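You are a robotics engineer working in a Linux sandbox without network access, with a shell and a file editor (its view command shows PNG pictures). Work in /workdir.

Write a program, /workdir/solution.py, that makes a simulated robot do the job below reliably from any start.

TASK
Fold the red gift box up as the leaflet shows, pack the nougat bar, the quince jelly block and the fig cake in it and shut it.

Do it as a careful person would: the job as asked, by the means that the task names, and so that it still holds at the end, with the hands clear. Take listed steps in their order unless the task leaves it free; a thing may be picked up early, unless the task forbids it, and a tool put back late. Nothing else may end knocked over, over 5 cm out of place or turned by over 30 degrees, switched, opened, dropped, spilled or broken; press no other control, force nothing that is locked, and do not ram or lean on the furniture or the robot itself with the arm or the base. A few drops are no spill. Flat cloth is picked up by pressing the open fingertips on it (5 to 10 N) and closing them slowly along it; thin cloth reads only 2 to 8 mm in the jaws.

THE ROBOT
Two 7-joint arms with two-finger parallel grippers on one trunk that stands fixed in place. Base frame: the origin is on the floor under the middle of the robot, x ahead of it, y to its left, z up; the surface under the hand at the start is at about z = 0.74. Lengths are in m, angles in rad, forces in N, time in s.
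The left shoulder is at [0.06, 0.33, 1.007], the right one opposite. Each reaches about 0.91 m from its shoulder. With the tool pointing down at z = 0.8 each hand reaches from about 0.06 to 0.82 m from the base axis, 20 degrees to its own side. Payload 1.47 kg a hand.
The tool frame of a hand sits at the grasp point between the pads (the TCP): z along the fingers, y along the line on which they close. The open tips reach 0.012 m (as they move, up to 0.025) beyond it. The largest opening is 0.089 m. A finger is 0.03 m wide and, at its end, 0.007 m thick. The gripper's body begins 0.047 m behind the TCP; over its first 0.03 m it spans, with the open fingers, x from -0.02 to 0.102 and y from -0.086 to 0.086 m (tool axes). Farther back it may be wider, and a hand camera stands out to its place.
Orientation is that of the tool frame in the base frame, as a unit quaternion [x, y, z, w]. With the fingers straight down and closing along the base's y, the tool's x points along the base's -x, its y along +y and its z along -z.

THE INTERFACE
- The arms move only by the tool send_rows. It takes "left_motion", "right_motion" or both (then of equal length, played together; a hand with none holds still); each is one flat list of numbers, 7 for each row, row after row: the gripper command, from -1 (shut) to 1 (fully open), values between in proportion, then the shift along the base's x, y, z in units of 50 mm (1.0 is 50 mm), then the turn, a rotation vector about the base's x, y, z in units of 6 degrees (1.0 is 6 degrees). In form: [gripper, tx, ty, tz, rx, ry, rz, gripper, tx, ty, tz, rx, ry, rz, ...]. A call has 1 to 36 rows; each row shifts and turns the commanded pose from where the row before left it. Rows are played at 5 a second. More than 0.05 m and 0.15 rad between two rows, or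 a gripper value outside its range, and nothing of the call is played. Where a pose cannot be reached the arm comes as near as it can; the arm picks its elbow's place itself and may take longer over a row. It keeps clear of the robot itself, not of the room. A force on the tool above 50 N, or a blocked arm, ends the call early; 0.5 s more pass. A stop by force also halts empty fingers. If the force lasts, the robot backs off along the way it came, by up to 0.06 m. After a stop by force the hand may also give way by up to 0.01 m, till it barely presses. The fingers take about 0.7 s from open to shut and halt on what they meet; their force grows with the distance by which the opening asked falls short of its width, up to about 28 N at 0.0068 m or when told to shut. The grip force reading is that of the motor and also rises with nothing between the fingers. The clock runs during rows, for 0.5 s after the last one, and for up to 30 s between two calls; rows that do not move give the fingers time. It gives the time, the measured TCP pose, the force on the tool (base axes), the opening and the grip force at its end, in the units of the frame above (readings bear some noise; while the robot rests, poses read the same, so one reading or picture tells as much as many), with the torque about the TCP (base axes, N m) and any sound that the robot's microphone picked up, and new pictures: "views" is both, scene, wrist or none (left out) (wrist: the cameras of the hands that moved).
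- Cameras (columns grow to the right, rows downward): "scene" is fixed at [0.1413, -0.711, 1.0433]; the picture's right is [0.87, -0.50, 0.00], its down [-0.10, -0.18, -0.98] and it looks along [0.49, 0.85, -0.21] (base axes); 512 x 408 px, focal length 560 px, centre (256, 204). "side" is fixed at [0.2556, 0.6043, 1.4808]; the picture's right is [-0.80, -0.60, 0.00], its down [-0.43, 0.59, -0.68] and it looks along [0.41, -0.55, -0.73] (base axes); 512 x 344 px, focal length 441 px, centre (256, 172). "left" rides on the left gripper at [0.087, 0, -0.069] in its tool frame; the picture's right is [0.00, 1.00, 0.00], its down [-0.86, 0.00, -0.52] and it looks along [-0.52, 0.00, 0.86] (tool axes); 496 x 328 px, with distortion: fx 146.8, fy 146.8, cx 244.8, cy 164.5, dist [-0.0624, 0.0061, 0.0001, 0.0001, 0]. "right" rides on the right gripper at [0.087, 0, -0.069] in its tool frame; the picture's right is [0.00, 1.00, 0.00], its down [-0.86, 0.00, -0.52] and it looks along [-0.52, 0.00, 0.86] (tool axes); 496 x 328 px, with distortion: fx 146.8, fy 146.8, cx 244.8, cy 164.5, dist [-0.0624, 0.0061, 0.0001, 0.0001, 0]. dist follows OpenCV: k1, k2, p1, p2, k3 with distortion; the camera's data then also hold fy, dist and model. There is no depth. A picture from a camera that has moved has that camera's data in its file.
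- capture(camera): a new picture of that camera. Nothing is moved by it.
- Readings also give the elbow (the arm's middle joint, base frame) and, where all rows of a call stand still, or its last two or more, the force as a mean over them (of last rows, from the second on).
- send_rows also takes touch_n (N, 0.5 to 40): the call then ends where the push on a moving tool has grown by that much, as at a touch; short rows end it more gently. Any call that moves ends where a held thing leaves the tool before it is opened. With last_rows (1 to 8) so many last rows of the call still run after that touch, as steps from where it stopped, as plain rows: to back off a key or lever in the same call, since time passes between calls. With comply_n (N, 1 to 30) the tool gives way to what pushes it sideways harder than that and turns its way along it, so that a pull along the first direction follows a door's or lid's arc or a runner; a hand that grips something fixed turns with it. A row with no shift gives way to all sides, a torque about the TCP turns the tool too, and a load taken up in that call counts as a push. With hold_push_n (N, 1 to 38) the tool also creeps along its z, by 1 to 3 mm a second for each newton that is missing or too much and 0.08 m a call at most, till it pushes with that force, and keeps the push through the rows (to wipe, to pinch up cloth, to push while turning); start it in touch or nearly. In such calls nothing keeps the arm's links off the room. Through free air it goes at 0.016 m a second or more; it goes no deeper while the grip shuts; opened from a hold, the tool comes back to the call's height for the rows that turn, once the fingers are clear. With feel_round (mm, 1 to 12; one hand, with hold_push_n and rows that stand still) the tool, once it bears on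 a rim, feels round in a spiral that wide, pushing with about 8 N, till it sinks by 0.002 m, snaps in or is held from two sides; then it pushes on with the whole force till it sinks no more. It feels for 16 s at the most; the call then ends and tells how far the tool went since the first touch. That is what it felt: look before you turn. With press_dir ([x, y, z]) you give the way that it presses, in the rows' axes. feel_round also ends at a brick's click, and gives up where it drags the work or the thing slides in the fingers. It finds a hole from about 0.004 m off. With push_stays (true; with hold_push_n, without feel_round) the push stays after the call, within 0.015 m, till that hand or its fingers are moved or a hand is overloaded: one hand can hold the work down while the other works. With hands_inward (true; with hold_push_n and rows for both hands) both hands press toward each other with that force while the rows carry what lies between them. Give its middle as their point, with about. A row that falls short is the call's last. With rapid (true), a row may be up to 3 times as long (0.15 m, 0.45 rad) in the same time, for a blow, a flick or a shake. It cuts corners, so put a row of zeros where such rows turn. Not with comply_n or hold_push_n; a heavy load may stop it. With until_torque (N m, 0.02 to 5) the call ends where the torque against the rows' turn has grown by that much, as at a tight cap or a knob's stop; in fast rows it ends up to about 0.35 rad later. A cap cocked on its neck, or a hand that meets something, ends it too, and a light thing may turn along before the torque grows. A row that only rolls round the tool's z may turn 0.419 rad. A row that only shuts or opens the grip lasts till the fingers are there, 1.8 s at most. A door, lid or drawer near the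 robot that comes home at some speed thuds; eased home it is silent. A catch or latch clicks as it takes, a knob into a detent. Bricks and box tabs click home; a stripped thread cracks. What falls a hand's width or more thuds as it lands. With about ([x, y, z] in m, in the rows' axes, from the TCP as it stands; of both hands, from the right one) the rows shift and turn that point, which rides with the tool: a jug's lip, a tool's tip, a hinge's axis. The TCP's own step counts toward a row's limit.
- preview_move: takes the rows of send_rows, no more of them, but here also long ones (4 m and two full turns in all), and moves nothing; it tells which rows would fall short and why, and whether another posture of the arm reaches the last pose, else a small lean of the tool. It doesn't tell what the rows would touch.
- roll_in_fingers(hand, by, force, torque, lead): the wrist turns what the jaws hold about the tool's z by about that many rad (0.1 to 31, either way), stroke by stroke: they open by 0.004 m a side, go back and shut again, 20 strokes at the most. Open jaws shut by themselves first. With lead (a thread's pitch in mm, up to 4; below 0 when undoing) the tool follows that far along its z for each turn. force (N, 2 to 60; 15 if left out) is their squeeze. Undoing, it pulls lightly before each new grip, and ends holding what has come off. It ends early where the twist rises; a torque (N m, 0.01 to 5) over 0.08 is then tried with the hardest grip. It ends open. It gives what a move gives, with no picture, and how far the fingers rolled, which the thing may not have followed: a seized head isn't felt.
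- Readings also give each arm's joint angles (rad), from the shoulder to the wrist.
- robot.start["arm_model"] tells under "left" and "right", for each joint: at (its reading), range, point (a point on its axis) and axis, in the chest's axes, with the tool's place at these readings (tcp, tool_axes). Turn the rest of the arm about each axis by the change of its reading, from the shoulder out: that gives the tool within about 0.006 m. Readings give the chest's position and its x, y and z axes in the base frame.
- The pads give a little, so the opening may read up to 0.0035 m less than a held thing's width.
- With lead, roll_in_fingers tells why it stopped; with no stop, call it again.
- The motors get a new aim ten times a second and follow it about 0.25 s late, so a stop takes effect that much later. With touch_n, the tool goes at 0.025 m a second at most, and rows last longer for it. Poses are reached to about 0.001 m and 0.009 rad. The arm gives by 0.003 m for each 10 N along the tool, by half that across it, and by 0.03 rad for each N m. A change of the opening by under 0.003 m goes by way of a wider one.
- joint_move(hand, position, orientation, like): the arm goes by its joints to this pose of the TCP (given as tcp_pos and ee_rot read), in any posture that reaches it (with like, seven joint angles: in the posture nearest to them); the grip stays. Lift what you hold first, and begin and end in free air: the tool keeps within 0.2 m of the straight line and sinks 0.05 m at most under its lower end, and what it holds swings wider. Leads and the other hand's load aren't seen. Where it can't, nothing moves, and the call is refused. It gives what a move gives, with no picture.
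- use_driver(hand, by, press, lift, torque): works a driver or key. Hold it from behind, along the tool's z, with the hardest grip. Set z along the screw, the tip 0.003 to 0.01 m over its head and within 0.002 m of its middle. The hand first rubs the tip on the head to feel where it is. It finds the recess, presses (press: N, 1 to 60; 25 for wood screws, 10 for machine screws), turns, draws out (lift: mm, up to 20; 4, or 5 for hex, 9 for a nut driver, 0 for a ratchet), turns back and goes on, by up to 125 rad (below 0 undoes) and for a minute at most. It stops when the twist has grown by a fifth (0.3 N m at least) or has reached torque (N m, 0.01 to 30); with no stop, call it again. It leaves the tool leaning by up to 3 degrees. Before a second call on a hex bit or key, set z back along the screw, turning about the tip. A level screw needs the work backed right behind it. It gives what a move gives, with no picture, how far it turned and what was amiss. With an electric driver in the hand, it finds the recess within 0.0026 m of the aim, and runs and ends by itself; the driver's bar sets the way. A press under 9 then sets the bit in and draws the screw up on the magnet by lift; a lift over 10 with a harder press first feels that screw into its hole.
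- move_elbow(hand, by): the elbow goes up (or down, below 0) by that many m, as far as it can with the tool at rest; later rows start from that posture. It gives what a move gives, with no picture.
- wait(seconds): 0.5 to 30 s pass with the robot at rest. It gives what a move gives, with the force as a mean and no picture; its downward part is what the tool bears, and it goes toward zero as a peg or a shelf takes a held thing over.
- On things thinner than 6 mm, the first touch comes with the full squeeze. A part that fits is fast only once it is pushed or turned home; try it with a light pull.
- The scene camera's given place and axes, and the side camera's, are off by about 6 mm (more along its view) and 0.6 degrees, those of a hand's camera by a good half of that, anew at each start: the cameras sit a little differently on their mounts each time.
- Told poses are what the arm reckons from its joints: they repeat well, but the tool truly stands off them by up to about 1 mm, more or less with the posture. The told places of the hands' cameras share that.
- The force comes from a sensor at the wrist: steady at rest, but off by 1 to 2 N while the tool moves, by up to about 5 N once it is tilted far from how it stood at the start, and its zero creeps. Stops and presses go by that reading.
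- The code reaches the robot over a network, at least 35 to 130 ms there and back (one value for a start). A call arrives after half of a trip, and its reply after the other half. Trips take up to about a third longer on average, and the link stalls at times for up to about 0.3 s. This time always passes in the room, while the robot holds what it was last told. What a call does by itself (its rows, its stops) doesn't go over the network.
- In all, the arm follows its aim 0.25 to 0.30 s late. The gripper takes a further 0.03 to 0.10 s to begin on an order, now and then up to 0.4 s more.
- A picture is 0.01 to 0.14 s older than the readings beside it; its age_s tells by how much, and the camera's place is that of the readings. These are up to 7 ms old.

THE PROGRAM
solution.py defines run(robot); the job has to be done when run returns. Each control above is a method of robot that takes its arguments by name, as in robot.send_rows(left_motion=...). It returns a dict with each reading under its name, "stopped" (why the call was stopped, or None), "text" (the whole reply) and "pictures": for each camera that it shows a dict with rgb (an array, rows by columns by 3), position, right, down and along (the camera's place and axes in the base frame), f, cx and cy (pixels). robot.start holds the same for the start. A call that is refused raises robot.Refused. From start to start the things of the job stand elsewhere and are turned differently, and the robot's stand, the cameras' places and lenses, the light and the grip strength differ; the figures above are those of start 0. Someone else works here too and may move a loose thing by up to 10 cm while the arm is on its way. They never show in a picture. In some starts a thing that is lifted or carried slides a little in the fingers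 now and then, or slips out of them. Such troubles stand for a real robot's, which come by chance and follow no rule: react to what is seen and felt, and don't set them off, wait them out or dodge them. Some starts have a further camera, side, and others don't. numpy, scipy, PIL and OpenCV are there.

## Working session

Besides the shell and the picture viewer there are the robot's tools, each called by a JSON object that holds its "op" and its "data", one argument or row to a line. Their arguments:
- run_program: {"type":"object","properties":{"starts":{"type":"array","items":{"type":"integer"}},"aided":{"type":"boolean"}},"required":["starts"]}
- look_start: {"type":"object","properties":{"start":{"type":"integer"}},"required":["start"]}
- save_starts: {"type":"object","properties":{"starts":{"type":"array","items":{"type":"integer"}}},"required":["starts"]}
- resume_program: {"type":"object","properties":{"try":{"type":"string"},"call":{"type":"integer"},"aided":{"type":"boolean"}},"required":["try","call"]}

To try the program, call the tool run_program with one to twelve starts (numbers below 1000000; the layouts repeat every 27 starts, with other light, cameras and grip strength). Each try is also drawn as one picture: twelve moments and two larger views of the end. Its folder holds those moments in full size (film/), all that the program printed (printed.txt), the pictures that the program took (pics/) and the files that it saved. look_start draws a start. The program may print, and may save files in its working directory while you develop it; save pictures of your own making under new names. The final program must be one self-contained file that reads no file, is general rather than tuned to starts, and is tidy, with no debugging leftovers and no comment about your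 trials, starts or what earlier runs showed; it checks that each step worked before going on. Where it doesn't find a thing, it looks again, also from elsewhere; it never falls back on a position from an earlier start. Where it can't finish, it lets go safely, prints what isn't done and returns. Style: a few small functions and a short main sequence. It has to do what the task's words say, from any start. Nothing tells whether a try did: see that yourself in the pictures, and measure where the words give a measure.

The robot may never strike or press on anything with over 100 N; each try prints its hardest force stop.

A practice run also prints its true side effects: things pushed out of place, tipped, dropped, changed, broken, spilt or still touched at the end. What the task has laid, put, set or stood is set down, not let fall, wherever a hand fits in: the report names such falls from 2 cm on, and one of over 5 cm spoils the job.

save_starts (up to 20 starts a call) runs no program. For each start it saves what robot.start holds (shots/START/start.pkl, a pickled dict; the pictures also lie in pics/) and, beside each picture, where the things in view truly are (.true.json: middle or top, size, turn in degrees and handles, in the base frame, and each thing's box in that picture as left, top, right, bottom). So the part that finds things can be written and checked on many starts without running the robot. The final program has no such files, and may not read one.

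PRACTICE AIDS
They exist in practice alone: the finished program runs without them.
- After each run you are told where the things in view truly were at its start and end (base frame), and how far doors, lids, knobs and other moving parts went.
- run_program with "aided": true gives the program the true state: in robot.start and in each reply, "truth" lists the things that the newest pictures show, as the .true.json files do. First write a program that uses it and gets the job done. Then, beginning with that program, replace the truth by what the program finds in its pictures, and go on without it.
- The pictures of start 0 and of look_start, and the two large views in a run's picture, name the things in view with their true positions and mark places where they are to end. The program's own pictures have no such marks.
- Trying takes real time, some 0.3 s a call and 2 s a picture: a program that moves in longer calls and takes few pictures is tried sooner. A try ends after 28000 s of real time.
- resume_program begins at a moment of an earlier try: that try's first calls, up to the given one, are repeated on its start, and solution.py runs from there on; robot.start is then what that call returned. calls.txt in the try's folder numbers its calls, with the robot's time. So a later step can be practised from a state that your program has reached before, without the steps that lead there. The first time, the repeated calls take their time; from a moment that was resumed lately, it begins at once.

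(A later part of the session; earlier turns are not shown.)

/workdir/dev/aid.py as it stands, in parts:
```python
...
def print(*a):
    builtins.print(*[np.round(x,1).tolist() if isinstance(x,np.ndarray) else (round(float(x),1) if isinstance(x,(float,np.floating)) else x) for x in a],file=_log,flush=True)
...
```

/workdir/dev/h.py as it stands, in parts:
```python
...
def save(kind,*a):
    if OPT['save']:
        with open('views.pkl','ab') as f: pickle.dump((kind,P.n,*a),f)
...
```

{"op": "run_program", "data": {
  "starts": [162,164,168,188],
  "aided": false
}}

```text
start 162: the program ran to its end; ended at 1119 s after 553 calls; force stops 0; side effects: none; picture: runs/071_start162/film.png
truly, at the start (base frame, m): red gift box middle [0.572, 0.085, 0.741], turned -66.0 degrees; nougat bar middle [0.51, -0.229, 0.748], turned 87.0 degrees; red gift box inside top [0.576, 0.087, 0.743], turned -66.0 degrees; quince jelly block middle [0.456, -0.127, 0.748], turned -152.0 degrees; fig cake middle [0.802, 0.304, 0.748], turned -94.0 degrees; red gift box left outer wall middle [0.525, 0.19, 0.741], turned to -0.0 degrees (shut 90.0, open 0.0); red gift box left wall top middle [0.51, 0.222, 0.741], turned to -0.0 degrees (shut 90.0, open 0.0); red gift box left back ear middle [0.6, 0.208, 0.741], turned to 0.0 degrees (shut 90.0, open 0.0); red gift box left inner wall middle [0.496, 0.253, 0.741], turned to -0.0 degrees (shut 90.0, open 0.0); red gift box left front ear middle [0.461, 0.145, 0.741], turned to -0.0 degrees (shut 90.0, open 0.0); red gift box left lid wing middle [0.673, 0.235, 0.741], turned to 0.0 degrees (shut 90.0, open 0.0); red gift box back wall middle [0.643, 0.118, 0.741], turned to -0.0 degrees (shut 90.0, open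 0.0); red gift box front wall middle [0.502, 0.053, 0.741], turned to 0.0 degrees (shut 90.0, open 0.0); red gift box lid middle [0.713, 0.149, 0.741], turned to -0.0 degrees (shut 90.0, open 0.0); red gift box right front ear middle [0.544, -0.037, 0.741], turned to -0.0 degrees (shut 90.0, open 0.0); cross head middle [0.575, 0.445, 0.753], turned 135.0 degrees
truly, at the end (base frame, m): red gift box middle [0.449, 0.091, 0.741], turned -86.0 degrees; nougat bar middle [0.437, 0.089, 0.751], turned -87.0 degrees; red gift box inside top [0.453, 0.091, 0.743], turned -86.0 degrees; quince jelly block middle [0.474, 0.061, 0.751], turned 91.0 degrees; fig cake middle [0.471, 0.128, 0.751], turned -86.0 degrees; red gift box right wall top middle [0.455, 0.011, 0.804], turned to 90.5 degrees (shut 90.0, open 0.0); red gift box right lid wing middle [0.456, 0.019, 0.779], turned to 89.0 degrees (shut 90.0, open 0.0); red gift box right outer wall middle [0.455, 0.008, 0.773], turned to 89.6 degrees (shut 90.0, open 0.0); red gift box right front ear middle [0.427, 0.009, 0.772], turned to 89.4 degrees (shut 90.0, open 0.0); red gift box right inner wall middle [0.454, 0.015, 0.774], turned to 88.8 degrees (shut 90.0, open 0.0); red gift box right back ear middle [0.48, 0.013, 0.771], turned to 89.4 degrees (shut 90.0, open 0.0); red gift box lid middle [0.45, 0.091, 0.802], turned to 91.9 degrees (shut 90.0, open 0.0); red gift box tuck flap middle [0.405, 0.088, 0.772], turned to 87.6 degrees (shut 90.0, open 0.0); red gift box front wall middle [0.401, 0.088, 0.773], turned to 87.1 degrees (shut 90.0, open 0.0); red gift box back wall middle [0.495, 0.094, 0.773], turned to 91.0 degrees (shut 90.0, open 0.0); red gift box left wall top middle [0.444, 0.171, 0.804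], turned to 94.6 degrees (shut 90.0, open 0.0)
truly, parts that move: red gift box left outer wall turns from 90 (shut) to 0 (open) degrees: -0 at the start, -0.1 to 90.8 on the way, 89.6 at the end; red gift box left wall top turns from 90 (shut) to 0 (open) degrees: -0 at the start, -0 to 96.7 on the way, 94.6 at the end; red gift box left back ear turns from 90 (shut) to 0 (open) degrees: 0 at the start, -23.2 to 159.7 on the way, 89.4 at the end; red gift box left inner wall turns from 90 (shut) to 0 (open) degrees: -0 at the start, -0 to 104.2 on the way, 84.7 at the end; red gift box left front ear turns from 90 (shut) to 0 (open) degrees: -0 at the start, -13.3 to 164.1 on the way, 89.4 at the end; red gift box left lid wing turns from 90 (shut) to 0 (open) degrees: 0 at the start, 0 to 151.2 on the way, 90.2 at the end; red gift box back wall turns from 90 (shut) to 0 (open) degrees: -0 at the start, -0 to 146.2 on the way, 91 at the end; red gift box front wall turns from 90 (shut) to 0 (open) degrees: 0 at the start, -0.2 to 141.3 on the way, 87.1 at the end
Done: sliding the blank into reach.
Done: folding the long walls.
Done: folding the sides.
Done: packing the sweets.
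Done: folding the flaps of the lid.
Done: shutting the lid.

start 164: the program ran to its end; ended at 1187 s after 573 calls; force stops 0; side effects: none; picture: runs/071_start164/film.png
truly, at the start (base frame, m): red gift box middle [0.569, -0.012, 0.741], turned -90.0 degrees; nougat bar middle [0.437, -0.216, 0.748], turned 90.0 degrees; red gift box inside top [0.573, -0.012, 0.743], turned -90.0 degrees; quince jelly block middle [0.728, -0.229, 0.748], turned 119.0 degrees; fig cake middle [0.751, 0.193, 0.748], turned -3.0 degrees; red gift box right front ear middle [0.492, -0.112, 0.741], turned to -0.0 degrees (shut 90.0, open 0.0); red gift box left front ear middle [0.493, 0.089, 0.741], turned to -0.0 degrees (shut 90.0, open 0.0); red gift box right inner wall middle [0.568, -0.196, 0.741], turned to -0.0 degrees (shut 90.0, open 0.0); red gift box right wall top middle [0.569, -0.162, 0.741], turned to -0.0 degrees (shut 90.0, open 0.0); red gift box left inner wall middle [0.569, 0.172, 0.741], turned to -0.0 degrees (shut 90.0, open 0.0); red gift box left wall top middle [0.569, 0.138, 0.741], turned to -0.0 degrees (shut 90.0, open 0.0); red gift box right outer wall middle [0.569, -0.127, 0.741], turned to -0.0 degrees (shut 90.0, open 0.0); red gift box left outer wall middle [0.569, 0.103, 0.741], turned to -0.0 degrees (shut 90.0, open 0.0); red gift box front wall middle [0.491, -0.012, 0.741], turned to 0.0 degrees (shut 90.0, open 0.0); cross head middle [0.575, 0.345, 0.753], turned 135.0 degrees; red gift box left back ear middle [0.645, 0.088, 0.741], turned to 0.0 degrees (shut 90.0, open 0.0)
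truly, at the end (base frame, m): red gift box middle [0.45, -0.068, 0.741], turned -90.0 degrees; nougat bar middle [0.436, -0.069, 0.751], turned 91.0 degrees; red gift box inside top [0.454, -0.068, 0.743], turned -90.0 degrees; quince jelly block middle [0.475, -0.098, 0.751], turned -91.0 degrees; fig cake middle [0.472, -0.033, 0.751], turned 91.0 degrees; red gift box left wall top middle [0.45, 0.013, 0.804], turned to 94.6 degrees (shut 90.0, open 0.0); red gift box left lid wing middle [0.453, 0.005, 0.779], turned to 89.0 degrees (shut 90.0, open 0.0); red gift box left outer wall middle [0.45, 0.016, 0.773], turned to 89.6 degrees (shut 90.0, open 0.0); red gift box left inner wall middle [0.45, 0.009, 0.773], turned to 84.7 degrees (shut 90.0, open 0.0); red gift box left front ear middle [0.422, 0.013, 0.772], turned to 89.4 degrees (shut 90.0, open 0.0); red gift box left back ear middle [0.476, 0.012, 0.771], turned to 89.4 degrees (shut 90.0, open 0.0); red gift box lid middle [0.45, -0.068, 0.802], turned to 92.1 degrees (shut 90.0, open 0.0); red gift box tuck flap middle [0.406, -0.067, 0.772], turned to 87.4 degrees (shut 90.0, open 0.0); red gift box front wall middle [0.402, -0.067, 0.773], turned to 87.2 degrees (shut 90.0, open 0.0); red gift box back wall middle [0.496, -0.068, 0.773], turned to 90.9 degrees (shut 90.0, open 0.0); red gift box right wall top middle [0.449, -0.148, 0.804], turned to 94.2 degrees (shut 90.0, open 0.0)
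truly, parts that move: red gift box right front ear turns from 90 (shut) to 0 (open) degrees: -0 at the start, -18.3 to 163 on the way, 89.4 at the end; red gift box left front ear turns from 90 (shut) to 0 (open) degrees: -0 at the start, -18.3 to 162.1 on the way, 89.4 at the end; red gift box right inner wall turns from 90 (shut) to 0 (open) degrees: -0 at the start, -0 to 111.3 on the way, 85.2 at the end; red gift box right wall top turns from 90 (shut) to 0 (open) degrees: -0 at the start, -0 to 96.7 on the way, 94.2 at the end; red gift box left inner wall turns from 90 (shut) to 0 (open) degrees: -0 at the start, -0 to 109.8 on the way, 84.7 at the end; red gift box left wall top turns from 90 (shut) to 0 (open) degrees: -0 at the start, -0 to 97.2 on the way, 94.6 at the end; red gift box right outer wall turns from 90 (shut) to 0 (open) degrees: -0 at the start, -0.1 to 90.8 on the way, 89.6 at the end; red gift box left outer wall turns from 90 (shut) to 0 (open) degrees: -0 at the start, -0.1 to 90.9 on the way, 89.6 at the end
Done: sliding the blank into reach.
Not done yet: lifting the tuck.
Done: folding the long walls.
Done: folding the sides.
Not done yet: packing the quince jelly block.
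Done: packing the sweets.
Done: folding the flaps of the lid.
Done: shutting the lid.

start 168: the program ran to its end; ended at 1168 s after 563 calls; force stops 0; side effects: none; picture: runs/071_start168/film.png
truly, at the start (base frame, m): red gift box middle [0.484, 0.046, 0.741], turned -106.0 degrees; nougat bar middle [0.435, -0.242, 0.748], turned 13.0 degrees; red gift box inside top [0.488, 0.045, 0.743], turned -106.0 degrees; quince jelly block middle [0.662, -0.149, 0.748], turned 122.0 degrees; fig cake middle [0.662, 0.207, 0.748], turned 167.0 degrees; red gift box left inner wall middle [0.533, 0.223, 0.741], turned to -0.0 degrees (shut 90.0, open 0.0); long peg middle [0.569, -0.45, 0.798], turned 90.0 degrees; red gift box left wall top middle [0.524, 0.19, 0.741], turned to -0.0 degrees (shut 90.0, open 0.0); short peg middle [0.521, -0.45, 0.778], turned 90.0 degrees; red gift box left back ear middle [0.584, 0.122, 0.741], turned to 0.0 degrees (shut 90.0, open 0.0); red gift box left outer wall middle [0.515, 0.157, 0.741], turned to -0.0 degrees (shut 90.0, open 0.0); long peg middle [0.569, -0.486, 0.798], turned 90.0 degrees; cross head middle [0.525, 0.395, 0.753], turned 135.0 degrees; bell cover middle [0.695, 0.39, 0.752], turned 90.0 degrees; red gift box left lid wing middle [0.657, 0.096, 0.741], turned to 0.0 degrees (shut 90.0, open 0.0); short peg middle [0.521, -0.486, 0.778], turned 90.0 degrees
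truly, at the end (base frame, m): red gift box middle [0.446, 0.069, 0.741], turned -91.0 degrees; nougat bar middle [0.433, 0.07, 0.751], turned -90.0 degrees; red gift box inside top [0.45, 0.069, 0.743], turned -91.0 degrees; quince jelly block middle [0.469, 0.038, 0.751], turned 87.0 degrees; fig cake middle [0.47, 0.104, 0.758], turned 89.0 degrees; red gift box right wall top middle [0.444, -0.011, 0.804], turned to 94.3 degrees (shut 90.0, open 0.0); red gift box right lid wing middle [0.447, -0.003, 0.779], turned to 89.0 degrees (shut 90.0, open 0.0); red gift box right outer wall middle [0.444, -0.014, 0.773], turned to 89.6 degrees (shut 90.0, open 0.0); red gift box right inner wall middle [0.444, -0.007, 0.773], turned to 85.0 degrees (shut 90.0, open 0.0); red gift box right front ear middle [0.417, -0.01, 0.772], turned to 89.4 degrees (shut 90.0, open 0.0); red gift box right back ear middle [0.47, -0.011, 0.771], turned to 89.4 degrees (shut 90.0, open 0.0); red gift box lid middle [0.447, 0.069, 0.802], turned to 92.1 degrees (shut 90.0, open 0.0); red gift box tuck flap middle [0.402, 0.07, 0.772], turned to 87.4 degrees (shut 90.0, open 0.0); red gift box front wall middle [0.399, 0.07, 0.773], turned to 88.5 degrees (shut 90.0, open 0.0); red gift box back wall middle [0.492, 0.068, 0.773], turned to 90.8 degrees (shut 90.0, open 0.0); red gift box left wall top middle [0.448, 0.149, 0.804], turned to 94.1 degrees (shut 90.0, open 0.0)
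truly, parts that move: red gift box left inner wall turns from 90 (shut) to 0 (open) degrees: -0 at the start, -0 to 111.1 on the way, 85.2 at the end; red gift box left wall top turns from 90 (shut) to 0 (open) degrees: -0 at the start, -0 to 94.6 on the way, 94.1 at the end; red gift box left back ear turns from 90 (shut) to 0 (open) degrees: 0 at the start, -18.7 to 158.7 on the way, 89.4 at the end; red gift box left outer wall turns from 90 (shut) to 0 (open) degrees: -0 at the start, -0 to 90.8 on the way, 89.6 at the end; red gift box left lid wing turns from 90 (shut) to 0 (open) degrees: 0 at the start, 0 to 149.8 on the way, 89.3 at the end; red gift box right inner wall turns from 90 (shut) to 0 (open) degrees: -0 at the start, -0 to 110.6 on the way, 85 at the end; red gift box right lid wing turns from 90 (shut) to 0 (open) degrees: 0 at the start, -14.6 to 149 on the way, 89 at the end; red gift box right back ear turns from 90 (shut) to 0 (open) degrees: 0 at the start, -18.7 to 155.2 on the way, 89.4 at the end
Done: sliding the blank into reach.
Done: folding the long walls.
Done: folding the sides.
Not done yet: packing the quince jelly block.
Done: packing the sweets.
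Done: folding the flaps of the lid.
Done: shutting the lid.

start 188: the program ran to its end; ended at 1145 s after 554 calls; force stops 0; side effects: none; picture: runs/071_start188/film.png
truly, at the start (base frame, m): red gift box middle [0.581, 0.016, 0.741], turned -76.0 degrees; nougat bar middle [0.686, -0.241, 0.748], turned -77.0 degrees; red gift box inside top [0.585, 0.017, 0.743], turned -76.0 degrees; quince jelly block middle [0.534, -0.198, 0.748], turned -158.0 degrees; fig cake middle [0.688, 0.247, 0.748], turned -129.0 degrees; red gift box left front ear middle [0.483, 0.095, 0.741], turned to -0.0 degrees (shut 90.0, open 0.0); red gift box left inner wall middle [0.538, 0.195, 0.741], turned to -0.0 degrees (shut 90.0, open 0.0); red gift box left wall top middle [0.546, 0.162, 0.741], turned to -0.0 degrees (shut 90.0, open 0.0); red gift box left outer wall middle [0.554, 0.128, 0.741], turned to -0.0 degrees (shut 90.0, open 0.0); red gift box front wall middle [0.506, -0.002, 0.741], turned to 0.0 degrees (shut 90.0, open 0.0); red gift box right front ear middle [0.531, -0.099, 0.741], turned to -0.0 degrees (shut 90.0, open 0.0); cross head middle [0.575, 0.345, 0.753], turned 135.0 degrees; red gift box left back ear middle [0.632, 0.131, 0.741], turned to 0.0 degrees (shut 90.0, open 0.0); red gift box right inner wall middle [0.625, -0.163, 0.741], turned to -0.0 degrees (shut 90.0, open 0.0); red gift box right wall top middle [0.617, -0.13, 0.741], turned to -0.0 degrees (shut 90.0, open 0.0); red gift box right outer wall middle [0.609, -0.096, 0.741], turned to -0.0 degrees (shut 90.0, open 0.0)
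truly, at the end (base frame, m): red gift box middle [0.455, -0.07, 0.741], turned -89.0 degrees; nougat bar middle [0.441, -0.068, 0.751], turned 92.0 degrees; red gift box inside top [0.459, -0.069, 0.743], turned -89.0 degrees; quince jelly block middle [0.479, -0.099, 0.751], turned 88.0 degrees; fig cake middle [0.477, -0.034, 0.751], turned -87.0 degrees; red gift box left wall top middle [0.453, 0.011, 0.804], turned to 94.2 degrees (shut 90.0, open 0.0); red gift box left lid wing middle [0.456, 0.003, 0.779], turned to 89.0 degrees (shut 90.0, open 0.0); red gift box left outer wall middle [0.453, 0.014, 0.773], turned to 89.6 degrees (shut 90.0, open 0.0); red gift box left front ear middle [0.425, 0.01, 0.773], turned to 89.4 degrees (shut 90.0, open 0.0); red gift box left inner wall middle [0.453, 0.007, 0.773], turned to 85.1 degrees (shut 90.0, open 0.0); red gift box left back ear middle [0.479, 0.011, 0.771], turned to 89.4 degrees (shut 90.0, open 0.0); red gift box lid middle [0.455, -0.07, 0.802], turned to 92.1 degrees (shut 90.0, open 0.0); red gift box tuck flap middle [0.411, -0.07, 0.772], turned to 87.3 degrees (shut 90.0, open 0.0); red gift box front wall middle [0.406, -0.071, 0.773], turned to 85.9 degrees (shut 90.0, open 0.0); red gift box back wall middle [0.501, -0.069, 0.773], turned to 90.8 degrees (shut 90.0, open 0.0); red gift box right wall top middle [0.456, -0.15, 0.804], turned to 93.8 degrees (shut 90.0, open 0.0)
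truly, parts that move: red gift box left front ear turns from 90 (shut) to 0 (open) degrees: -0 at the start, -23.6 to 160.8 on the way, 89.4 at the end; red gift box left inner wall turns from 90 (shut) to 0 (open) degrees: -0 at the start, -0 to 110.5 on the way, 85.1 at the end; red gift box left wall top turns from 90 (shut) to 0 (open) degrees: -0 at the start, -0 to 97.2 on the way, 94.2 at the end; red gift box left outer wall turns from 90 (shut) to 0 (open) degrees: -0 at the start, -0.1 to 90.9 on the way, 89.6 at the end; red gift box front wall turns from 90 (shut) to 0 (open) degrees: 0 at the start, -0.3 to 145.1 on the way, 85.9 at the end; red gift box right front ear turns from 90 (shut) to 0 (open) degrees: -0 at the start, -24.2 to 164.7 on the way, 89.4 at the end; red gift box left back ear turns from 90 (shut) to 0 (open) degrees: 0 at the start, -21.1 to 157.7 on the way, 89.4 at the end; red gift box right inner wall turns from 90 (shut) to 0 (open) degrees: -0 at the start, -0 to 110.4 on the way, 85.5 at the end
Done: sliding the blank into reach.
Done: folding the long walls.
Done: folding the sides.
Done: packing the sweets.
Done: folding the flaps of the lid.
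Done: shutting the lid.
```

```bash
cd /workdir
python3 - <<'E'
from PIL import Image
import glob
W=Image.new('RGB',(400*4,400*2))
fs=sorted(glob.glob('runs/071_start168/pics/*.png'))[-11:-3]
for i,f in enumerate(fs):
    im=Image.open(f).convert('RGB'); print(f)
    box=(190,140,310,260) if i<4 else (190,60,310,180)
    W.paste(im.crop(box).resize((400,400),Image.LANCZOS),(400*(i%4),400*(i//4)))
W.save('/tmp/v168.png')
E
sed -n 1,175p src/carry.py
```

```text
runs/071_start168/pics/495_right.png
runs/071_start168/pics/500_left.png
runs/071_start168/pics/508_left.png
runs/071_start168/pics/509_right.png
runs/071_start168/pics/525_right.png
runs/071_start168/pics/544_right.png
runs/071_start168/pics/557_right.png
runs/071_start168/pics/571_left.png
from steps import *

# Corners of the wide parts of a hand, in its tool frame, and the height at which sweets are carried.
BULK = np.array(block((-47, 24), (-30, 30), [-110]) + block((-16, 16), (-85, 85), [-60]) + list(HOUSING))
LIFT = 45


def stretch(hand, pose):
    """How far the wrist is from the shoulder."""
    return np.linalg.norm(pose[:3] + attitude(pose).apply([0, 0, -270]) - [*shoulder(hand.side), 1007])


def twist(hand, pose):
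    """How far the wrist is turned inward from having the camera face the shoulder."""
    ahead, aside = pose[:2] - shoulder(hand.side)
    return (180 - pose[5] + np.degrees(np.arctan2(aside, ahead))) * hand.side


class Grasp:
    """A way to take a sweet: along its length (0) or width (1), with the hand pitched toward its camera."""

    def __init__(self, hand, box, table, name, jaws, pitch, depth):
        self.hand, self.box, self.table, self.name = hand, box, table, name
        self.jaws, self.pitch, self.width = jaws, pitch, SWEETS[name][jaws]
        self.z = max(SWEET_HIGH - depth, 3 + PAD * abs(sd(pitch)))

    def pose(self, place, above=0):
        return Frame(*place).pose([0, 0, self.z + above], (self.pitch, 0), 270, (0, 0, tip_reach(self.width)))

    def strain(self, place):
        """How ill it suits the arm and the surroundings; the place's third figure is the camera's bearing."""
        pose = self.pose(place)
        bulk = (pose[:3] + attitude(pose).apply(BULK))[:, :2]
        tips = rectangle(place, (30, self.width + 34))
        box = np.linalg.norm(bulk[:, None] - self.box.raised()[:, :2], axis=2).min(initial=99)
        others = np.linalg.norm(tips[:, None] - self.table.rims(self.name), axis=2).min(initial=99)
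        turn = twist(self.hand, pose)
        return (max(stretch(self.hand, pose) - 670, 0) + 2 * max(15 - turn, turn - 320, 0) + abs(self.pitch) / 3
                + 3 * max(35 - box, 0) + 3 * max(15 - others, 0) + 20 * self.table.cluttered(bulk))

    def aim(self, place):
        """The best of the bearings at which the jaws fit a sweet at this place, and its strain."""
        first = (place[2] + 90 * (1 - self.jaws)) % 180
        aims = [np.r_[place[:2], first + 180 * k] for k in range(-2, 4)]
        return min(((self.strain(aim), aim) for aim in aims), key=lambda pair: pair[0])

    def take(self):
        """Looks at the sweet twice on the way down, takes it gently and lifts it; False if it was not there or is not held."""
        hand, table = self.hand, self.table
        aim = self.aim(table.sweets[self.name])[1]
        hand.rise(130)
        hand.unwind(self.pose(aim)[5], 0.5 * (twist(hand, self.pose(aim)) < (170 if self.jaws else 270)))
        for above in 120, 50:
            hand.fly(self.pose(aim, above), gap=OPEN, rest=1)
            place = table.spot(self.name, [View(hand)])
            if place is None:
                table.lost.add(self.name)
            if place is None or np.linalg.norm(place[:2] - aim[:2]) > 20:
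                return False
            aim = np.r_[place[:2], aim[2] + wrap(place[2] + 90 * (1 - self.jaws) - aim[2], 180)]
        hand.go(self.pose(aim, 20), gap=self.width + 20, rest=1)
        if hand.touch(self.pose(aim), 3, 3):
            return False
        for gap in self.width + np.arange(3.5, -1.4, -1.2):
            hand.go(gap=gap, rest=3)
            if hand.read('grasp_force') > 1.8:
                break
        hand.loaded = True
        return self.carry(self.pose(aim, LIFT), step=10)

    def carry(self, *way, step=20):
        """Moves on with the sweet; if it is lost on the way, it is looked for where the hand then is."""
        held = self.hand.go(*way, step=step) and self.hand.read('grasp_force') > 0.8
        self.table.sweets[self.name] = np.r_[self.hand.pose[:2], self.hand.pose[5] + 90 * (1 - self.jaws)]
        return held

    def let_go(self, wider=20):
        self.hand.loaded = False
        self.hand.go(gap=self.width + wider, rest=3)

    def carry_round(self, end):
        """Carries the sweet to the pose; if the box's lid stands, by a way that leaves the hand room to turn."""
        frame = self.box.of(self.hand)

        def beside(pose):
            x, y, _ = frame.local(pose[:3])
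            return np.r_[frame.point([max(x, 250), y, 0])[:2], pose[2:]]

        return self.carry(*([beside(self.hand.pose), beside(end)] if len(self.box.raised()) else []), end)

    def shift(self, goal):
        aim = self.aim(goal)[1]
        if self.take() and self.carry_round(self.pose(aim, LIFT)) and self.carry(self.pose(aim, 1), step=8):
            self.table.sweets[self.name] = goal
        self.let_go()
        self.hand.rise(90)

    def lay_in(self, lean, turn, way, wider):
        """Carries the sweet round the box, lowers it along the way as far as the hand fits and looks where it lies."""
        hand, box = self.hand, self.box

        def pose(q):
            return box.of(hand).pose(q, lean, turn, (0, 0, tip_reach(self.width)))

        if not (self.carry_round(pose([250, -10, self.z + LIFT])) and self.carry(pose([170, *way[0][1:]]))):
            return self.let_go()
        box.measure(hand.other)
        if self.carry(*map(pose, way[:-1]), step=15):
            hand.touch(pose(way[-1]), 4.5, 2)
            self.table.sweets[self.name] = np.r_[box.of(hand).point(way[-1])[:2], box.place[2]]
        LOG('laid', hand.where(box.of(hand), (0, 0, tip_reach(self.width))), hand.read('wrist_force'))
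        self.let_go(wider)
        back = [q for q in way[-2::-1] if q[2] > hand.where(box.of(hand))[2]]
        hand.go(*map(pose, back), pose(np.add(way[0], [0, -10, 30])), step=15, rest=1)
        self.table.spot(self.name, [View(hand)])


def best(grasps, *places):
    """The grasp with the least strain at the places, with that strain."""
    return min(((sum(grasp.aim(place)[0] for place in places), grasp) for grasp in grasps), key=lambda pair: pair[0])


def shift(hand, box, table, name, goal):
    """Sets a sweet down at another place on the table."""
    grasps = [Grasp(hand, box, table, name, jaws, pitch, 11)
              for jaws in (1, 0) if SWEETS[name][jaws] < 60 for pitch in range(-36, 37, 12)]
    best(grasps, table.sweets[name], goal)[1].shift(goal)


def packed(box, place):
    return place is not None and (np.abs((place[:2] - box.place[:2]) @ spin(box.place[2])) < [65, 42]).all()


def handy_place(grasps, frame, table, name):
    """A free place beside the box from which the sweet is easily taken for packing."""
    def cost(place):
        others = np.linalg.norm(table.rims(name) - place[:2], axis=1).min(initial=99)
        clutter = table.cluttered(rim(rectangle(place, np.add(SWEETS[name], 30)))[:, :2])
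        return best(grasps, place)[0] + 1000 * clutter + 10 * max(60 - others, 0)

    spots = [frame.point([x, y, 0])[:2] for x in (200, 240) for y in range(-20, 200, 50)]
    return min((np.r_[spot, yaw] for spot in spots for yaw in range(0, 180, 30)), key=cost)


def pack(rig, box, table, name):
    """The bar lies along the front; the two small sweets lie behind it, left and right of the middle."""
    place = table.seek(rig, name)
    if packed(box, place):
        return True
    hand, bar = rig.nearest(place - box.place), SWEETS[name][0] > 60
    holds = [(1, pitch, 8) for pitch in (-12, 0, 12, 20)] if bar else [(0, 16, 13)]
    grasps = [Grasp(hand, box, table, name, *how) for how in holds]
    strain, grasp = best(grasps, place)
    LOG('pack', name, hand.name, strain, grasp.pitch)
    handy = handy_place(grasps, box.of(hand), table, name) if strain > 38 else place
    small = [box.of(hand).local([*other[:2], 0])[0] for key, other in table.sweets.items()
             if SWEETS[key][0] < 60 and packed(box, other)]
    x = -34 * np.sign(small[0]) if small else 30
    if best(grasps, handy)[0] < strain - 5:
        shift(hand, box, table, name, handy)
    elif not grasp.take():
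        grasp.let_go()
    elif bar:
        grasp.lay_in((grasp.pitch, -5), 270, [(0, -40, 95), (0, -20, 78), (0, -16, 54), (0, -16, 42), (0, -16, 30)], 5)
    else:
        way = [(x, -10, 100), (x * 0.8, -5, 60), (x * 0.9, 23, 38), (x, 23, 33), (x, 24.5, 29) if small else (x, 23, 13)]
        grasp.lay_in((-12 * np.sign(x), -16), 0, way, 6)
    stand_by(hand, box)
    box.measure(*rig.hands)
    return name not in table.lost and packed(box, table.sweets[name])


def stand_by(hand, box):
    """Takes the hand up and to its own side of the box, from where its camera sees it."""
    hand.rise(130)
```

View /tmp/v168.png

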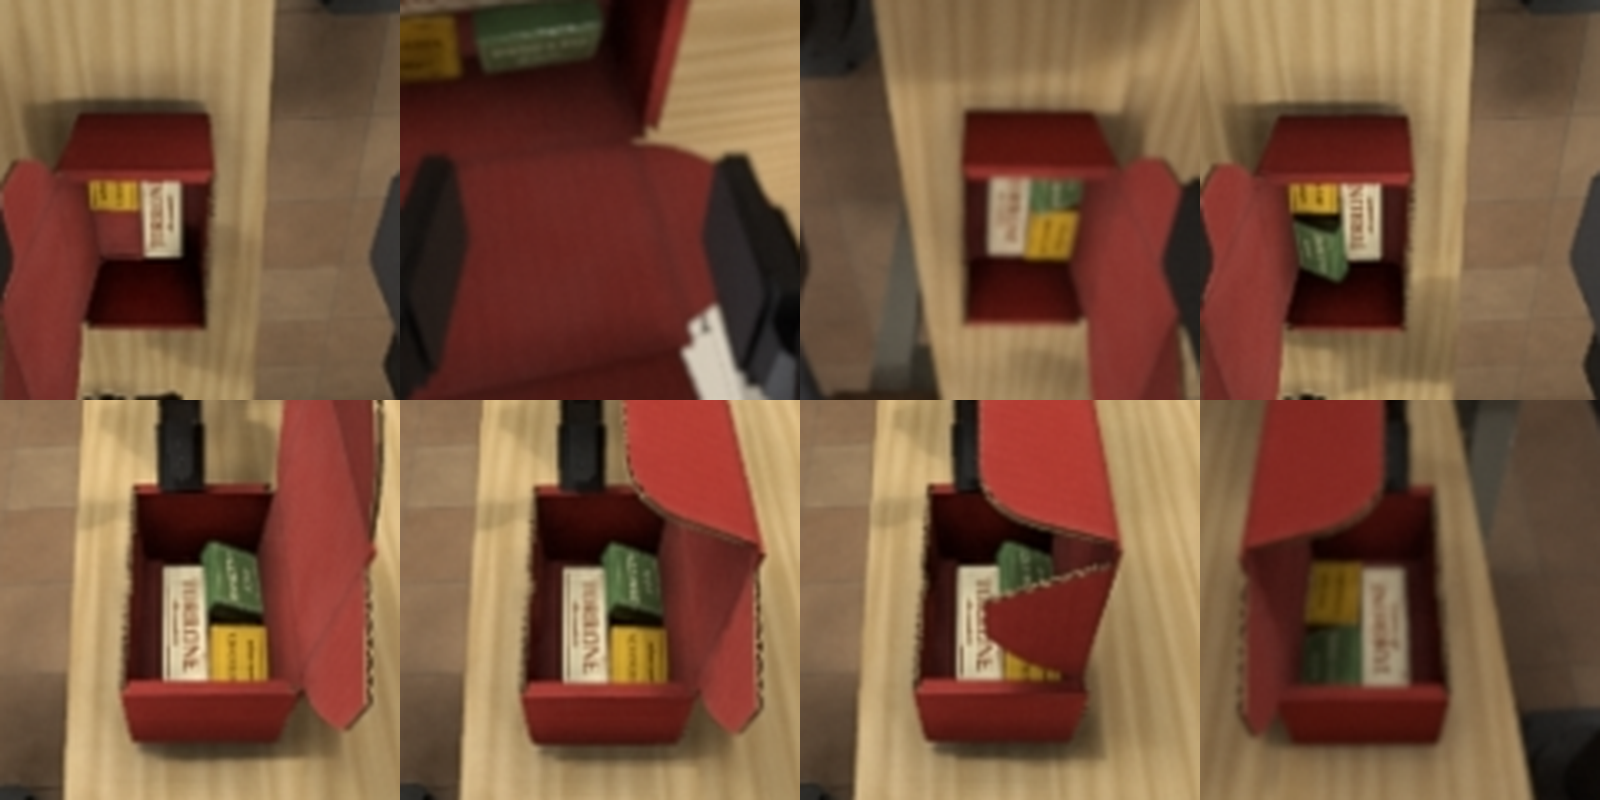

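{"op": "run_program", "data": {
  "starts": [165,167,169,174],
  "aided": false
}}

```text
start 165: the program ran to its end; ended at 1089 s after 520 calls; force stops 0; side effects: none; picture: runs/072_start165/film.png
truly, at the start (base frame, m): red gift box middle [0.597, -0.048, 0.741], turned -81.0 degrees; nougat bar middle [0.559, -0.391, 0.748], turned -146.0 degrees; red gift box inside top [0.6, -0.047, 0.743], turned -81.0 degrees; quince jelly block middle [0.747, -0.208, 0.748], turned -108.0 degrees; fig cake middle [0.668, 0.186, 0.748], turned 45.0 degrees; red gift box left front ear middle [0.505, 0.039, 0.741], turned to -0.0 degrees (shut 90.0, open 0.0); red gift box right inner wall middle [0.626, -0.229, 0.741], turned to -0.0 degrees (shut 90.0, open 0.0); red gift box left inner wall middle [0.567, 0.134, 0.741], turned to -0.0 degrees (shut 90.0, open 0.0); red gift box left wall top middle [0.573, 0.1, 0.741], turned to -0.0 degrees (shut 90.0, open 0.0); red gift box right front ear middle [0.537, -0.159, 0.741], turned to -0.0 degrees (shut 90.0, open 0.0); red gift box left outer wall middle [0.578, 0.066, 0.741], turned to -0.0 degrees (shut 90.0, open 0.0); red gift box right wall top middle [0.62, -0.196, 0.741], turned to -0.0 degrees (shut 90.0, open 0.0); short peg middle [0.571, -0.55, 0.778], turned 90.0 degrees; long peg middle [0.619, -0.55, 0.798], turned 90.0 degrees; red gift box right outer wall middle [0.615, -0.161, 0.741], turned to -0.0 degrees (shut 90.0, open 0.0); cross head middle [0.575, 0.295, 0.753], turned 135.0 degrees
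truly, at the end (base frame, m): red gift box middle [0.457, -0.071, 0.741], turned -89.0 degrees; nougat bar middle [0.444, -0.07, 0.751], turned 92.0 degrees; red gift box inside top [0.461, -0.071, 0.743], turned -89.0 degrees; quince jelly block middle [0.483, -0.102, 0.751], turned -89.0 degrees; fig cake middle [0.481, -0.037, 0.751], turned 91.0 degrees; red gift box left wall top middle [0.456, 0.009, 0.804], turned to 94.3 degrees (shut 90.0, open 0.0); red gift box left lid wing middle [0.459, 0.002, 0.779], turned to 89.0 degrees (shut 90.0, open 0.0); red gift box left outer wall middle [0.456, 0.013, 0.773], turned to 89.6 degrees (shut 90.0, open 0.0); red gift box left inner wall middle [0.456, 0.005, 0.773], turned to 85.0 degrees (shut 90.0, open 0.0); red gift box left front ear middle [0.429, 0.009, 0.772], turned to 89.4 degrees (shut 90.0, open 0.0); red gift box left back ear middle [0.482, 0.01, 0.771], turned to 89.4 degrees (shut 90.0, open 0.0); red gift box lid middle [0.458, -0.071, 0.802], turned to 92.3 degrees (shut 90.0, open 0.0); red gift box tuck flap middle [0.414, -0.072, 0.772], turned to 87.2 degrees (shut 90.0, open 0.0); red gift box front wall middle [0.41, -0.072, 0.773], turned to 89.1 degrees (shut 90.0, open 0.0); red gift box back wall middle [0.504, -0.07, 0.773], turned to 90.6 degrees (shut 90.0, open 0.0); red gift box right wall top middle [0.459, -0.151, 0.804], turned to 94.2 degrees (shut 90.0, open 0.0)
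truly, parts that move: red gift box left front ear turns from 90 (shut) to 0 (open) degrees: -0 at the start, -27.1 to 161.9 on the way, 89.4 at the end; red gift box right inner wall turns from 90 (shut) to 0 (open) degrees: -0 at the start, -0 to 109.9 on the way, 85.1 at the end; red gift box left inner wall turns from 90 (shut) to 0 (open) degrees: -0 at the start, -0 to 110.8 on the way, 85 at the end; red gift box left wall top turns from 90 (shut) to 0 (open) degrees: -0 at the start, -0 to 96.6 on the way, 94.3 at the end; red gift box right front ear turns from 90 (shut) to 0 (open) degrees: -0 at the start, -27.6 to 160.5 on the way, 89.4 at the end; red gift box left outer wall turns from 90 (shut) to 0 (open) degrees: -0 at the start, -0.1 to 90.9 on the way, 89.6 at the end; red gift box right wall top turns from 90 (shut) to 0 (open) degrees: -0 at the start, -0.1 to 95.6 on the way, 94.2 at the end; red gift box right outer wall turns from 90 (shut) to 0 (open) degrees: -0 at the start, -0.1 to 91 on the way, 89.6 at the end
Done: sliding the blank into reach.
Done: folding the long walls.
Done: folding the sides.
Done: packing the sweets.
Done: folding the flaps of the lid.
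Done: shutting the lid.

start 167: the program ran to its end; ended at 1139 s after 558 calls; force stops 0; side effects: none; picture: runs/072_start167/film.png
truly, at the start (base frame, m): red gift box middle [0.457, -0.036, 0.741], turned -57.0 degrees; nougat bar middle [0.583, -0.383, 0.748], turned -39.0 degrees; red gift box inside top [0.46, -0.034, 0.743], turned -57.0 degrees; quince jelly block middle [0.671, -0.192, 0.748], turned -177.0 degrees; fig cake middle [0.724, 0.127, 0.748], turned -179.0 degrees; red gift box left back ear middle [0.466, 0.089, 0.741], turned to 0.0 degrees (shut 90.0, open 0.0); red gift box left outer wall middle [0.394, 0.06, 0.741], turned to -0.0 degrees (shut 90.0, open 0.0); red gift box left wall top middle [0.375, 0.089, 0.741], turned to -0.0 degrees (shut 90.0, open 0.0); red gift box left lid wing middle [0.533, 0.127, 0.741], turned to 0.0 degrees (shut 90.0, open 0.0); red gift box left inner wall middle [0.356, 0.117, 0.741], turned to -0.0 degrees (shut 90.0, open 0.0); red gift box back wall middle [0.522, 0.006, 0.741], turned to -0.0 degrees (shut 90.0, open 0.0); red gift box right front ear middle [0.448, -0.162, 0.741], turned to -0.0 degrees (shut 90.0, open 0.0); red gift box lid middle [0.586, 0.048, 0.741], turned to -0.0 degrees (shut 90.0, open 0.0); red gift box left front ear middle [0.338, 0.006, 0.741], turned to -0.0 degrees (shut 90.0, open 0.0); red gift box right outer wall middle [0.52, -0.133, 0.741], turned to -0.0 degrees (shut 90.0, open 0.0); red gift box front wall middle [0.392, -0.079, 0.741], turned to 0.0 degrees (shut 90.0, open 0.0)
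truly, at the end (base frame, m): red gift box middle [0.452, -0.07, 0.741], turned -91.0 degrees; nougat bar middle [0.435, -0.069, 0.751], turned 88.0 degrees; red gift box inside top [0.456, -0.07, 0.743], turned -91.0 degrees; quince jelly block middle [0.475, -0.102, 0.751], turned 87.0 degrees; fig cake middle [0.477, -0.035, 0.751], turned 89.0 degrees; red gift box left wall top middle [0.453, 0.01, 0.804], turned to 94.3 degrees (shut 90.0, open 0.0); red gift box left lid wing middle [0.456, 0.002, 0.779], turned to 89.0 degrees (shut 90.0, open 0.0); red gift box left outer wall middle [0.453, 0.013, 0.773], turned to 89.6 degrees (shut 90.0, open 0.0); red gift box left inner wall middle [0.453, 0.006, 0.773], turned to 85.0 degrees (shut 90.0, open 0.0); red gift box left front ear middle [0.427, 0.01, 0.772], turned to 89.4 degrees (shut 90.0, open 0.0); red gift box left back ear middle [0.479, 0.01, 0.771], turned to 89.4 degrees (shut 90.0, open 0.0); red gift box lid middle [0.453, -0.07, 0.802], turned to 92.2 degrees (shut 90.0, open 0.0); red gift box tuck flap middle [0.409, -0.07, 0.772], turned to 87.4 degrees (shut 90.0, open 0.0); red gift box front wall middle [0.405, -0.07, 0.773], turned to 89.1 degrees (shut 90.0, open 0.0); red gift box back wall middle [0.498, -0.071, 0.773], turned to 90.8 degrees (shut 90.0, open 0.0); red gift box right wall top middle [0.451, -0.15, 0.804], turned to 94.5 degrees (shut 90.0, open 0.0)
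truly, parts that move: red gift box left back ear turns from 90 (shut) to 0 (open) degrees: 0 at the start, -22 to 157.6 on the way, 89.4 at the end; red gift box left outer wall turns from 90 (shut) to 0 (open) degrees: -0 at the start, -0.1 to 90.9 on the way, 89.6 at the end; red gift box left wall top turns from 90 (shut) to 0 (open) degrees: -0 at the start, -0 to 97.4 on the way, 94.3 at the end; red gift box left lid wing turns from 90 (shut) to 0 (open) degrees: 0 at the start, -10.6 to 145.4 on the way, 89 at the end; red gift box left inner wall turns from 90 (shut) to 0 (open) degrees: -0 at the start, -0 to 109.5 on the way, 85 at the end; red gift box back wall turns from 90 (shut) to 0 (open) degrees: -0 at the start, -0 to 145.8 on the way, 90.8 at the end; red gift box right front ear turns from 90 (shut) to 0 (open) degrees: -0 at the start, -23.4 to 163.3 on the way, 89.4 at the end; red gift box lid turns from 90 (shut) to 0 (open) degrees: -0 at the start, -1 to 92.2 on the way, 92.2 at the end
Done: sliding the blank into reach.
Done: folding the long walls.
Done: folding the sides.
Done: packing the sweets.
Done: folding the flaps of the lid.
Done: shutting the lid.

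start 169: the program ran to its end; ended at 1102 s after 537 calls; force stops 8, the hardest at 59 N; side effects: none; picture: runs/072_start169/film.png
truly, at the start (base frame, m): red gift box middle [0.448, 0.03, 0.741], turned -84.0 degrees; nougat bar middle [0.678, -0.22, 0.748], turned 126.0 degrees; red gift box inside top [0.452, 0.03, 0.743], turned -84.0 degrees; quince jelly block middle [0.475, -0.24, 0.748], turned -42.0 degrees; fig cake middle [0.691, 0.286, 0.748], turned 125.0 degrees; red gift box right inner wall middle [0.468, -0.153, 0.741], turned to -0.0 degrees (shut 90.0, open 0.0); red gift box left outer wall middle [0.435, 0.144, 0.741], turned to -0.0 degrees (shut 90.0, open 0.0); red gift box left wall top middle [0.431, 0.179, 0.741], turned to -0.0 degrees (shut 90.0, open 0.0); red gift box right wall top middle [0.464, -0.119, 0.741], turned to -0.0 degrees (shut 90.0, open 0.0); red gift box left inner wall middle [0.428, 0.213, 0.741], turned to -0.0 degrees (shut 90.0, open 0.0); red gift box left back ear middle [0.513, 0.138, 0.741], turned to 0.0 degrees (shut 90.0, open 0.0); red gift box left front ear middle [0.361, 0.121, 0.741], turned to -0.0 degrees (shut 90.0, open 0.0); red gift box right outer wall middle [0.46, -0.084, 0.741], turned to -0.0 degrees (shut 90.0, open 0.0); red gift box right front ear middle [0.383, -0.078, 0.741], turned to -0.0 degrees (shut 90.0, open 0.0); red gift box back wall middle [0.525, 0.038, 0.741], turned to -0.0 degrees (shut 90.0, open 0.0); red gift box front wall middle [0.37, 0.021, 0.741], turned to 0.0 degrees (shut 90.0, open 0.0)
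truly, at the end (base frame, m): red gift box middle [0.497, 0.034, 0.741], turned -84.0 degrees; nougat bar middle [0.483, 0.025, 0.751], turned -85.0 degrees; red gift box inside top [0.501, 0.035, 0.743], turned -84.0 degrees; quince jelly block middle [0.527, -0.003, 0.751], turned 97.0 degrees; fig cake middle [0.517, 0.066, 0.751], turned 97.0 degrees; red gift box right lid wing middle [0.558, -0.053, 0.849], turned to 18.0 degrees (shut 90.0, open 0.0); red gift box right wall top middle [0.506, -0.046, 0.804], turned to 93.3 degrees (shut 90.0, open 0.0); red gift box tuck flap middle [0.554, 0.041, 0.921], turned to 18.3 degrees (shut 90.0, open 0.0); red gift box lid middle [0.554, 0.041, 0.849], turned to -1.5 degrees (shut 90.0, open 0.0); red gift box right outer wall middle [0.506, -0.049, 0.773], turned to 89.5 degrees (shut 90.0, open 0.0); red gift box right inner wall middle [0.505, -0.042, 0.773], turned to 86.1 degrees (shut 90.0, open 0.0); red gift box right front ear middle [0.478, -0.049, 0.773], turned to 89.3 degrees (shut 90.0, open 0.0); red gift box right back ear middle [0.535, -0.042, 0.773], turned to 89.3 degrees (shut 90.0, open 0.0); red gift box front wall middle [0.448, 0.029, 0.773], turned to 86.1 degrees (shut 90.0, open 0.0); red gift box left lid wing middle [0.544, 0.135, 0.848], turned to -2.2 degrees (shut 90.0, open 0.0); red gift box back wall middle [0.546, 0.04, 0.773], turned to 84.6 degrees (shut 90.0, open 0.0)
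truly, parts that move: red gift box right inner wall turns from 90 (shut) to 0 (open) degrees: -0 at the start, -0 to 107.7 on the way, 86.1 at the end; red gift box left outer wall turns from 90 (shut) to 0 (open) degrees: -0 at the start, -0.1 to 90.6 on the way, 89.5 at the end; red gift box left wall top turns from 90 (shut) to 0 (open) degrees: -0 at the start, -0.4 to 97.1 on the way, 92.2 at the end; red gift box right wall top turns from 90 (shut) to 0 (open) degrees: -0 at the start, -0 to 97.2 on the way, 93.3 at the end; red gift box left inner wall turns from 90 (shut) to 0 (open) degrees: -0 at the start, -0.2 to 110.1 on the way, 87.2 at the end; red gift box left back ear turns from 90 (shut) to 0 (open) degrees: 0 at the start, -19.8 to 157 on the way, 89.3 at the end; red gift box left front ear turns from 90 (shut) to 0 (open) degrees: -0 at the start, -20.6 to 158.7 on the way, 89.3 at the end; red gift box right outer wall turns from 90 (shut) to 0 (open) degrees: -0 at the start, -0.1 to 90.8 on the way, 89.5 at the end
Done: sliding the blank into reach.
Not done yet: lifting the tuck.
Done: folding the long walls.
Done: folding the sides.
Done: packing the sweets.
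Done: folding the flaps of the lid.
Done: shutting the lid.

start 174: the program ran to its end; ended at 1208 s after 592 calls; force stops 0; side effects: none; picture: runs/072_start174/film.png
truly, at the start (base frame, m): red gift box middle [0.48, -0.004, 0.741], turned -78.0 degrees; nougat bar middle [0.453, -0.236, 0.748], turned 175.0 degrees; red gift box inside top [0.484, -0.003, 0.743], turned -78.0 degrees; quince jelly block middle [0.684, -0.191, 0.748], turned 179.0 degrees; fig cake middle [0.658, 0.193, 0.748], turned -98.0 degrees; red gift box left outer wall middle [0.456, 0.108, 0.741], turned to -0.0 degrees (shut 90.0, open 0.0); red gift box left wall top middle [0.448, 0.142, 0.741], turned to -0.0 degrees (shut 90.0, open 0.0); red gift box left inner wall middle [0.441, 0.176, 0.741], turned to -0.0 degrees (shut 90.0, open 0.0); red gift box left front ear middle [0.384, 0.078, 0.741], turned to -0.0 degrees (shut 90.0, open 0.0); red gift box left back ear middle [0.534, 0.11, 0.741], turned to 0.0 degrees (shut 90.0, open 0.0); red gift box front wall middle [0.404, -0.02, 0.741], turned to 0.0 degrees (shut 90.0, open 0.0); red gift box back wall middle [0.556, 0.012, 0.741], turned to -0.0 degrees (shut 90.0, open 0.0); red gift box left lid wing middle [0.61, 0.121, 0.741], turned to 0.0 degrees (shut 90.0, open 0.0); red gift box right inner wall middle [0.518, -0.184, 0.741], turned to -0.0 degrees (shut 90.0, open 0.0); red gift box right wall top middle [0.511, -0.151, 0.741], turned to -0.0 degrees (shut 90.0, open 0.0); red gift box right front ear middle [0.426, -0.118, 0.741], turned to -0.0 degrees (shut 90.0, open 0.0)
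truly, at the end (base frame, m): red gift box middle [0.452, 0.075, 0.741], turned -91.0 degrees; nougat bar middle [0.439, 0.075, 0.751], turned 89.0 degrees; red gift box inside top [0.456, 0.075, 0.743], turned -91.0 degrees; quince jelly block middle [0.477, 0.044, 0.751], turned -92.0 degrees; fig cake middle [0.476, 0.111, 0.751], turned -89.0 degrees; red gift box right wall top middle [0.451, -0.005, 0.805], turned to 88.0 degrees (shut 90.0, open 0.0); red gift box right lid wing middle [0.455, 0.003, 0.779], turned to 89.1 degrees (shut 90.0, open 0.0); red gift box right outer wall middle [0.451, -0.008, 0.773], turned to 89.6 degrees (shut 90.0, open 0.0); red gift box right front ear middle [0.423, -0.004, 0.773], turned to 89.4 degrees (shut 90.0, open 0.0); red gift box right inner wall middle [0.451, -0.001, 0.774], turned to 91.4 degrees (shut 90.0, open 0.0); red gift box right back ear middle [0.478, -0.005, 0.771], turned to 89.4 degrees (shut 90.0, open 0.0); red gift box lid middle [0.453, 0.075, 0.802], turned to 92.5 degrees (shut 90.0, open 0.0); red gift box tuck flap middle [0.409, 0.076, 0.772], turned to 86.9 degrees (shut 90.0, open 0.0); red gift box front wall middle [0.404, 0.076, 0.773], turned to 86.2 degrees (shut 90.0, open 0.0); red gift box back wall middle [0.499, 0.075, 0.773], turned to 90.4 degrees (shut 90.0, open 0.0); red gift box left wall top middle [0.453, 0.156, 0.804], turned to 94.6 degrees (shut 90.0, open 0.0)
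truly, parts that move: red gift box left outer wall turns from 90 (shut) to 0 (open) degrees: -0 at the start, -0.1 to 90.7 on the way, 89.6 at the end; red gift box left wall top turns from 90 (shut) to 0 (open) degrees: -0 at the start, -0.2 to 96.8 on the way, 94.6 at the end; red gift box left inner wall turns from 90 (shut) to 0 (open) degrees: -0 at the start, -0 to 110.4 on the way, 84.7 at the end; red gift box left front ear turns from 90 (shut) to 0 (open) degrees: -0 at the start, -20 to 158.3 on the way, 89.4 at the end; red gift box left back ear turns from 90 (shut) to 0 (open) degrees: 0 at the start, -19.4 to 157 on the way, 89.4 at the end; red gift box front wall turns from 90 (shut) to 0 (open) degrees: 0 at the start, 0 to 143.7 on the way, 86.2 at the end; red gift box back wall turns from 90 (shut) to 0 (open) degrees: -0 at the start, -0 to 144.8 on the way, 90.4 at the end; red gift box left lid wing turns from 90 (shut) to 0 (open) degrees: 0 at the start, 0 to 146.7 on the way, 89 at the end
Done: sliding the blank into reach.
Done: folding the long walls.
Done: folding the sides.
Not done yet: packing the nougat bar.
Not done yet: packing the nougat bar.
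Done: packing the sweets.
Done: folding the flaps of the lid.
Done: shutting the lid.
```

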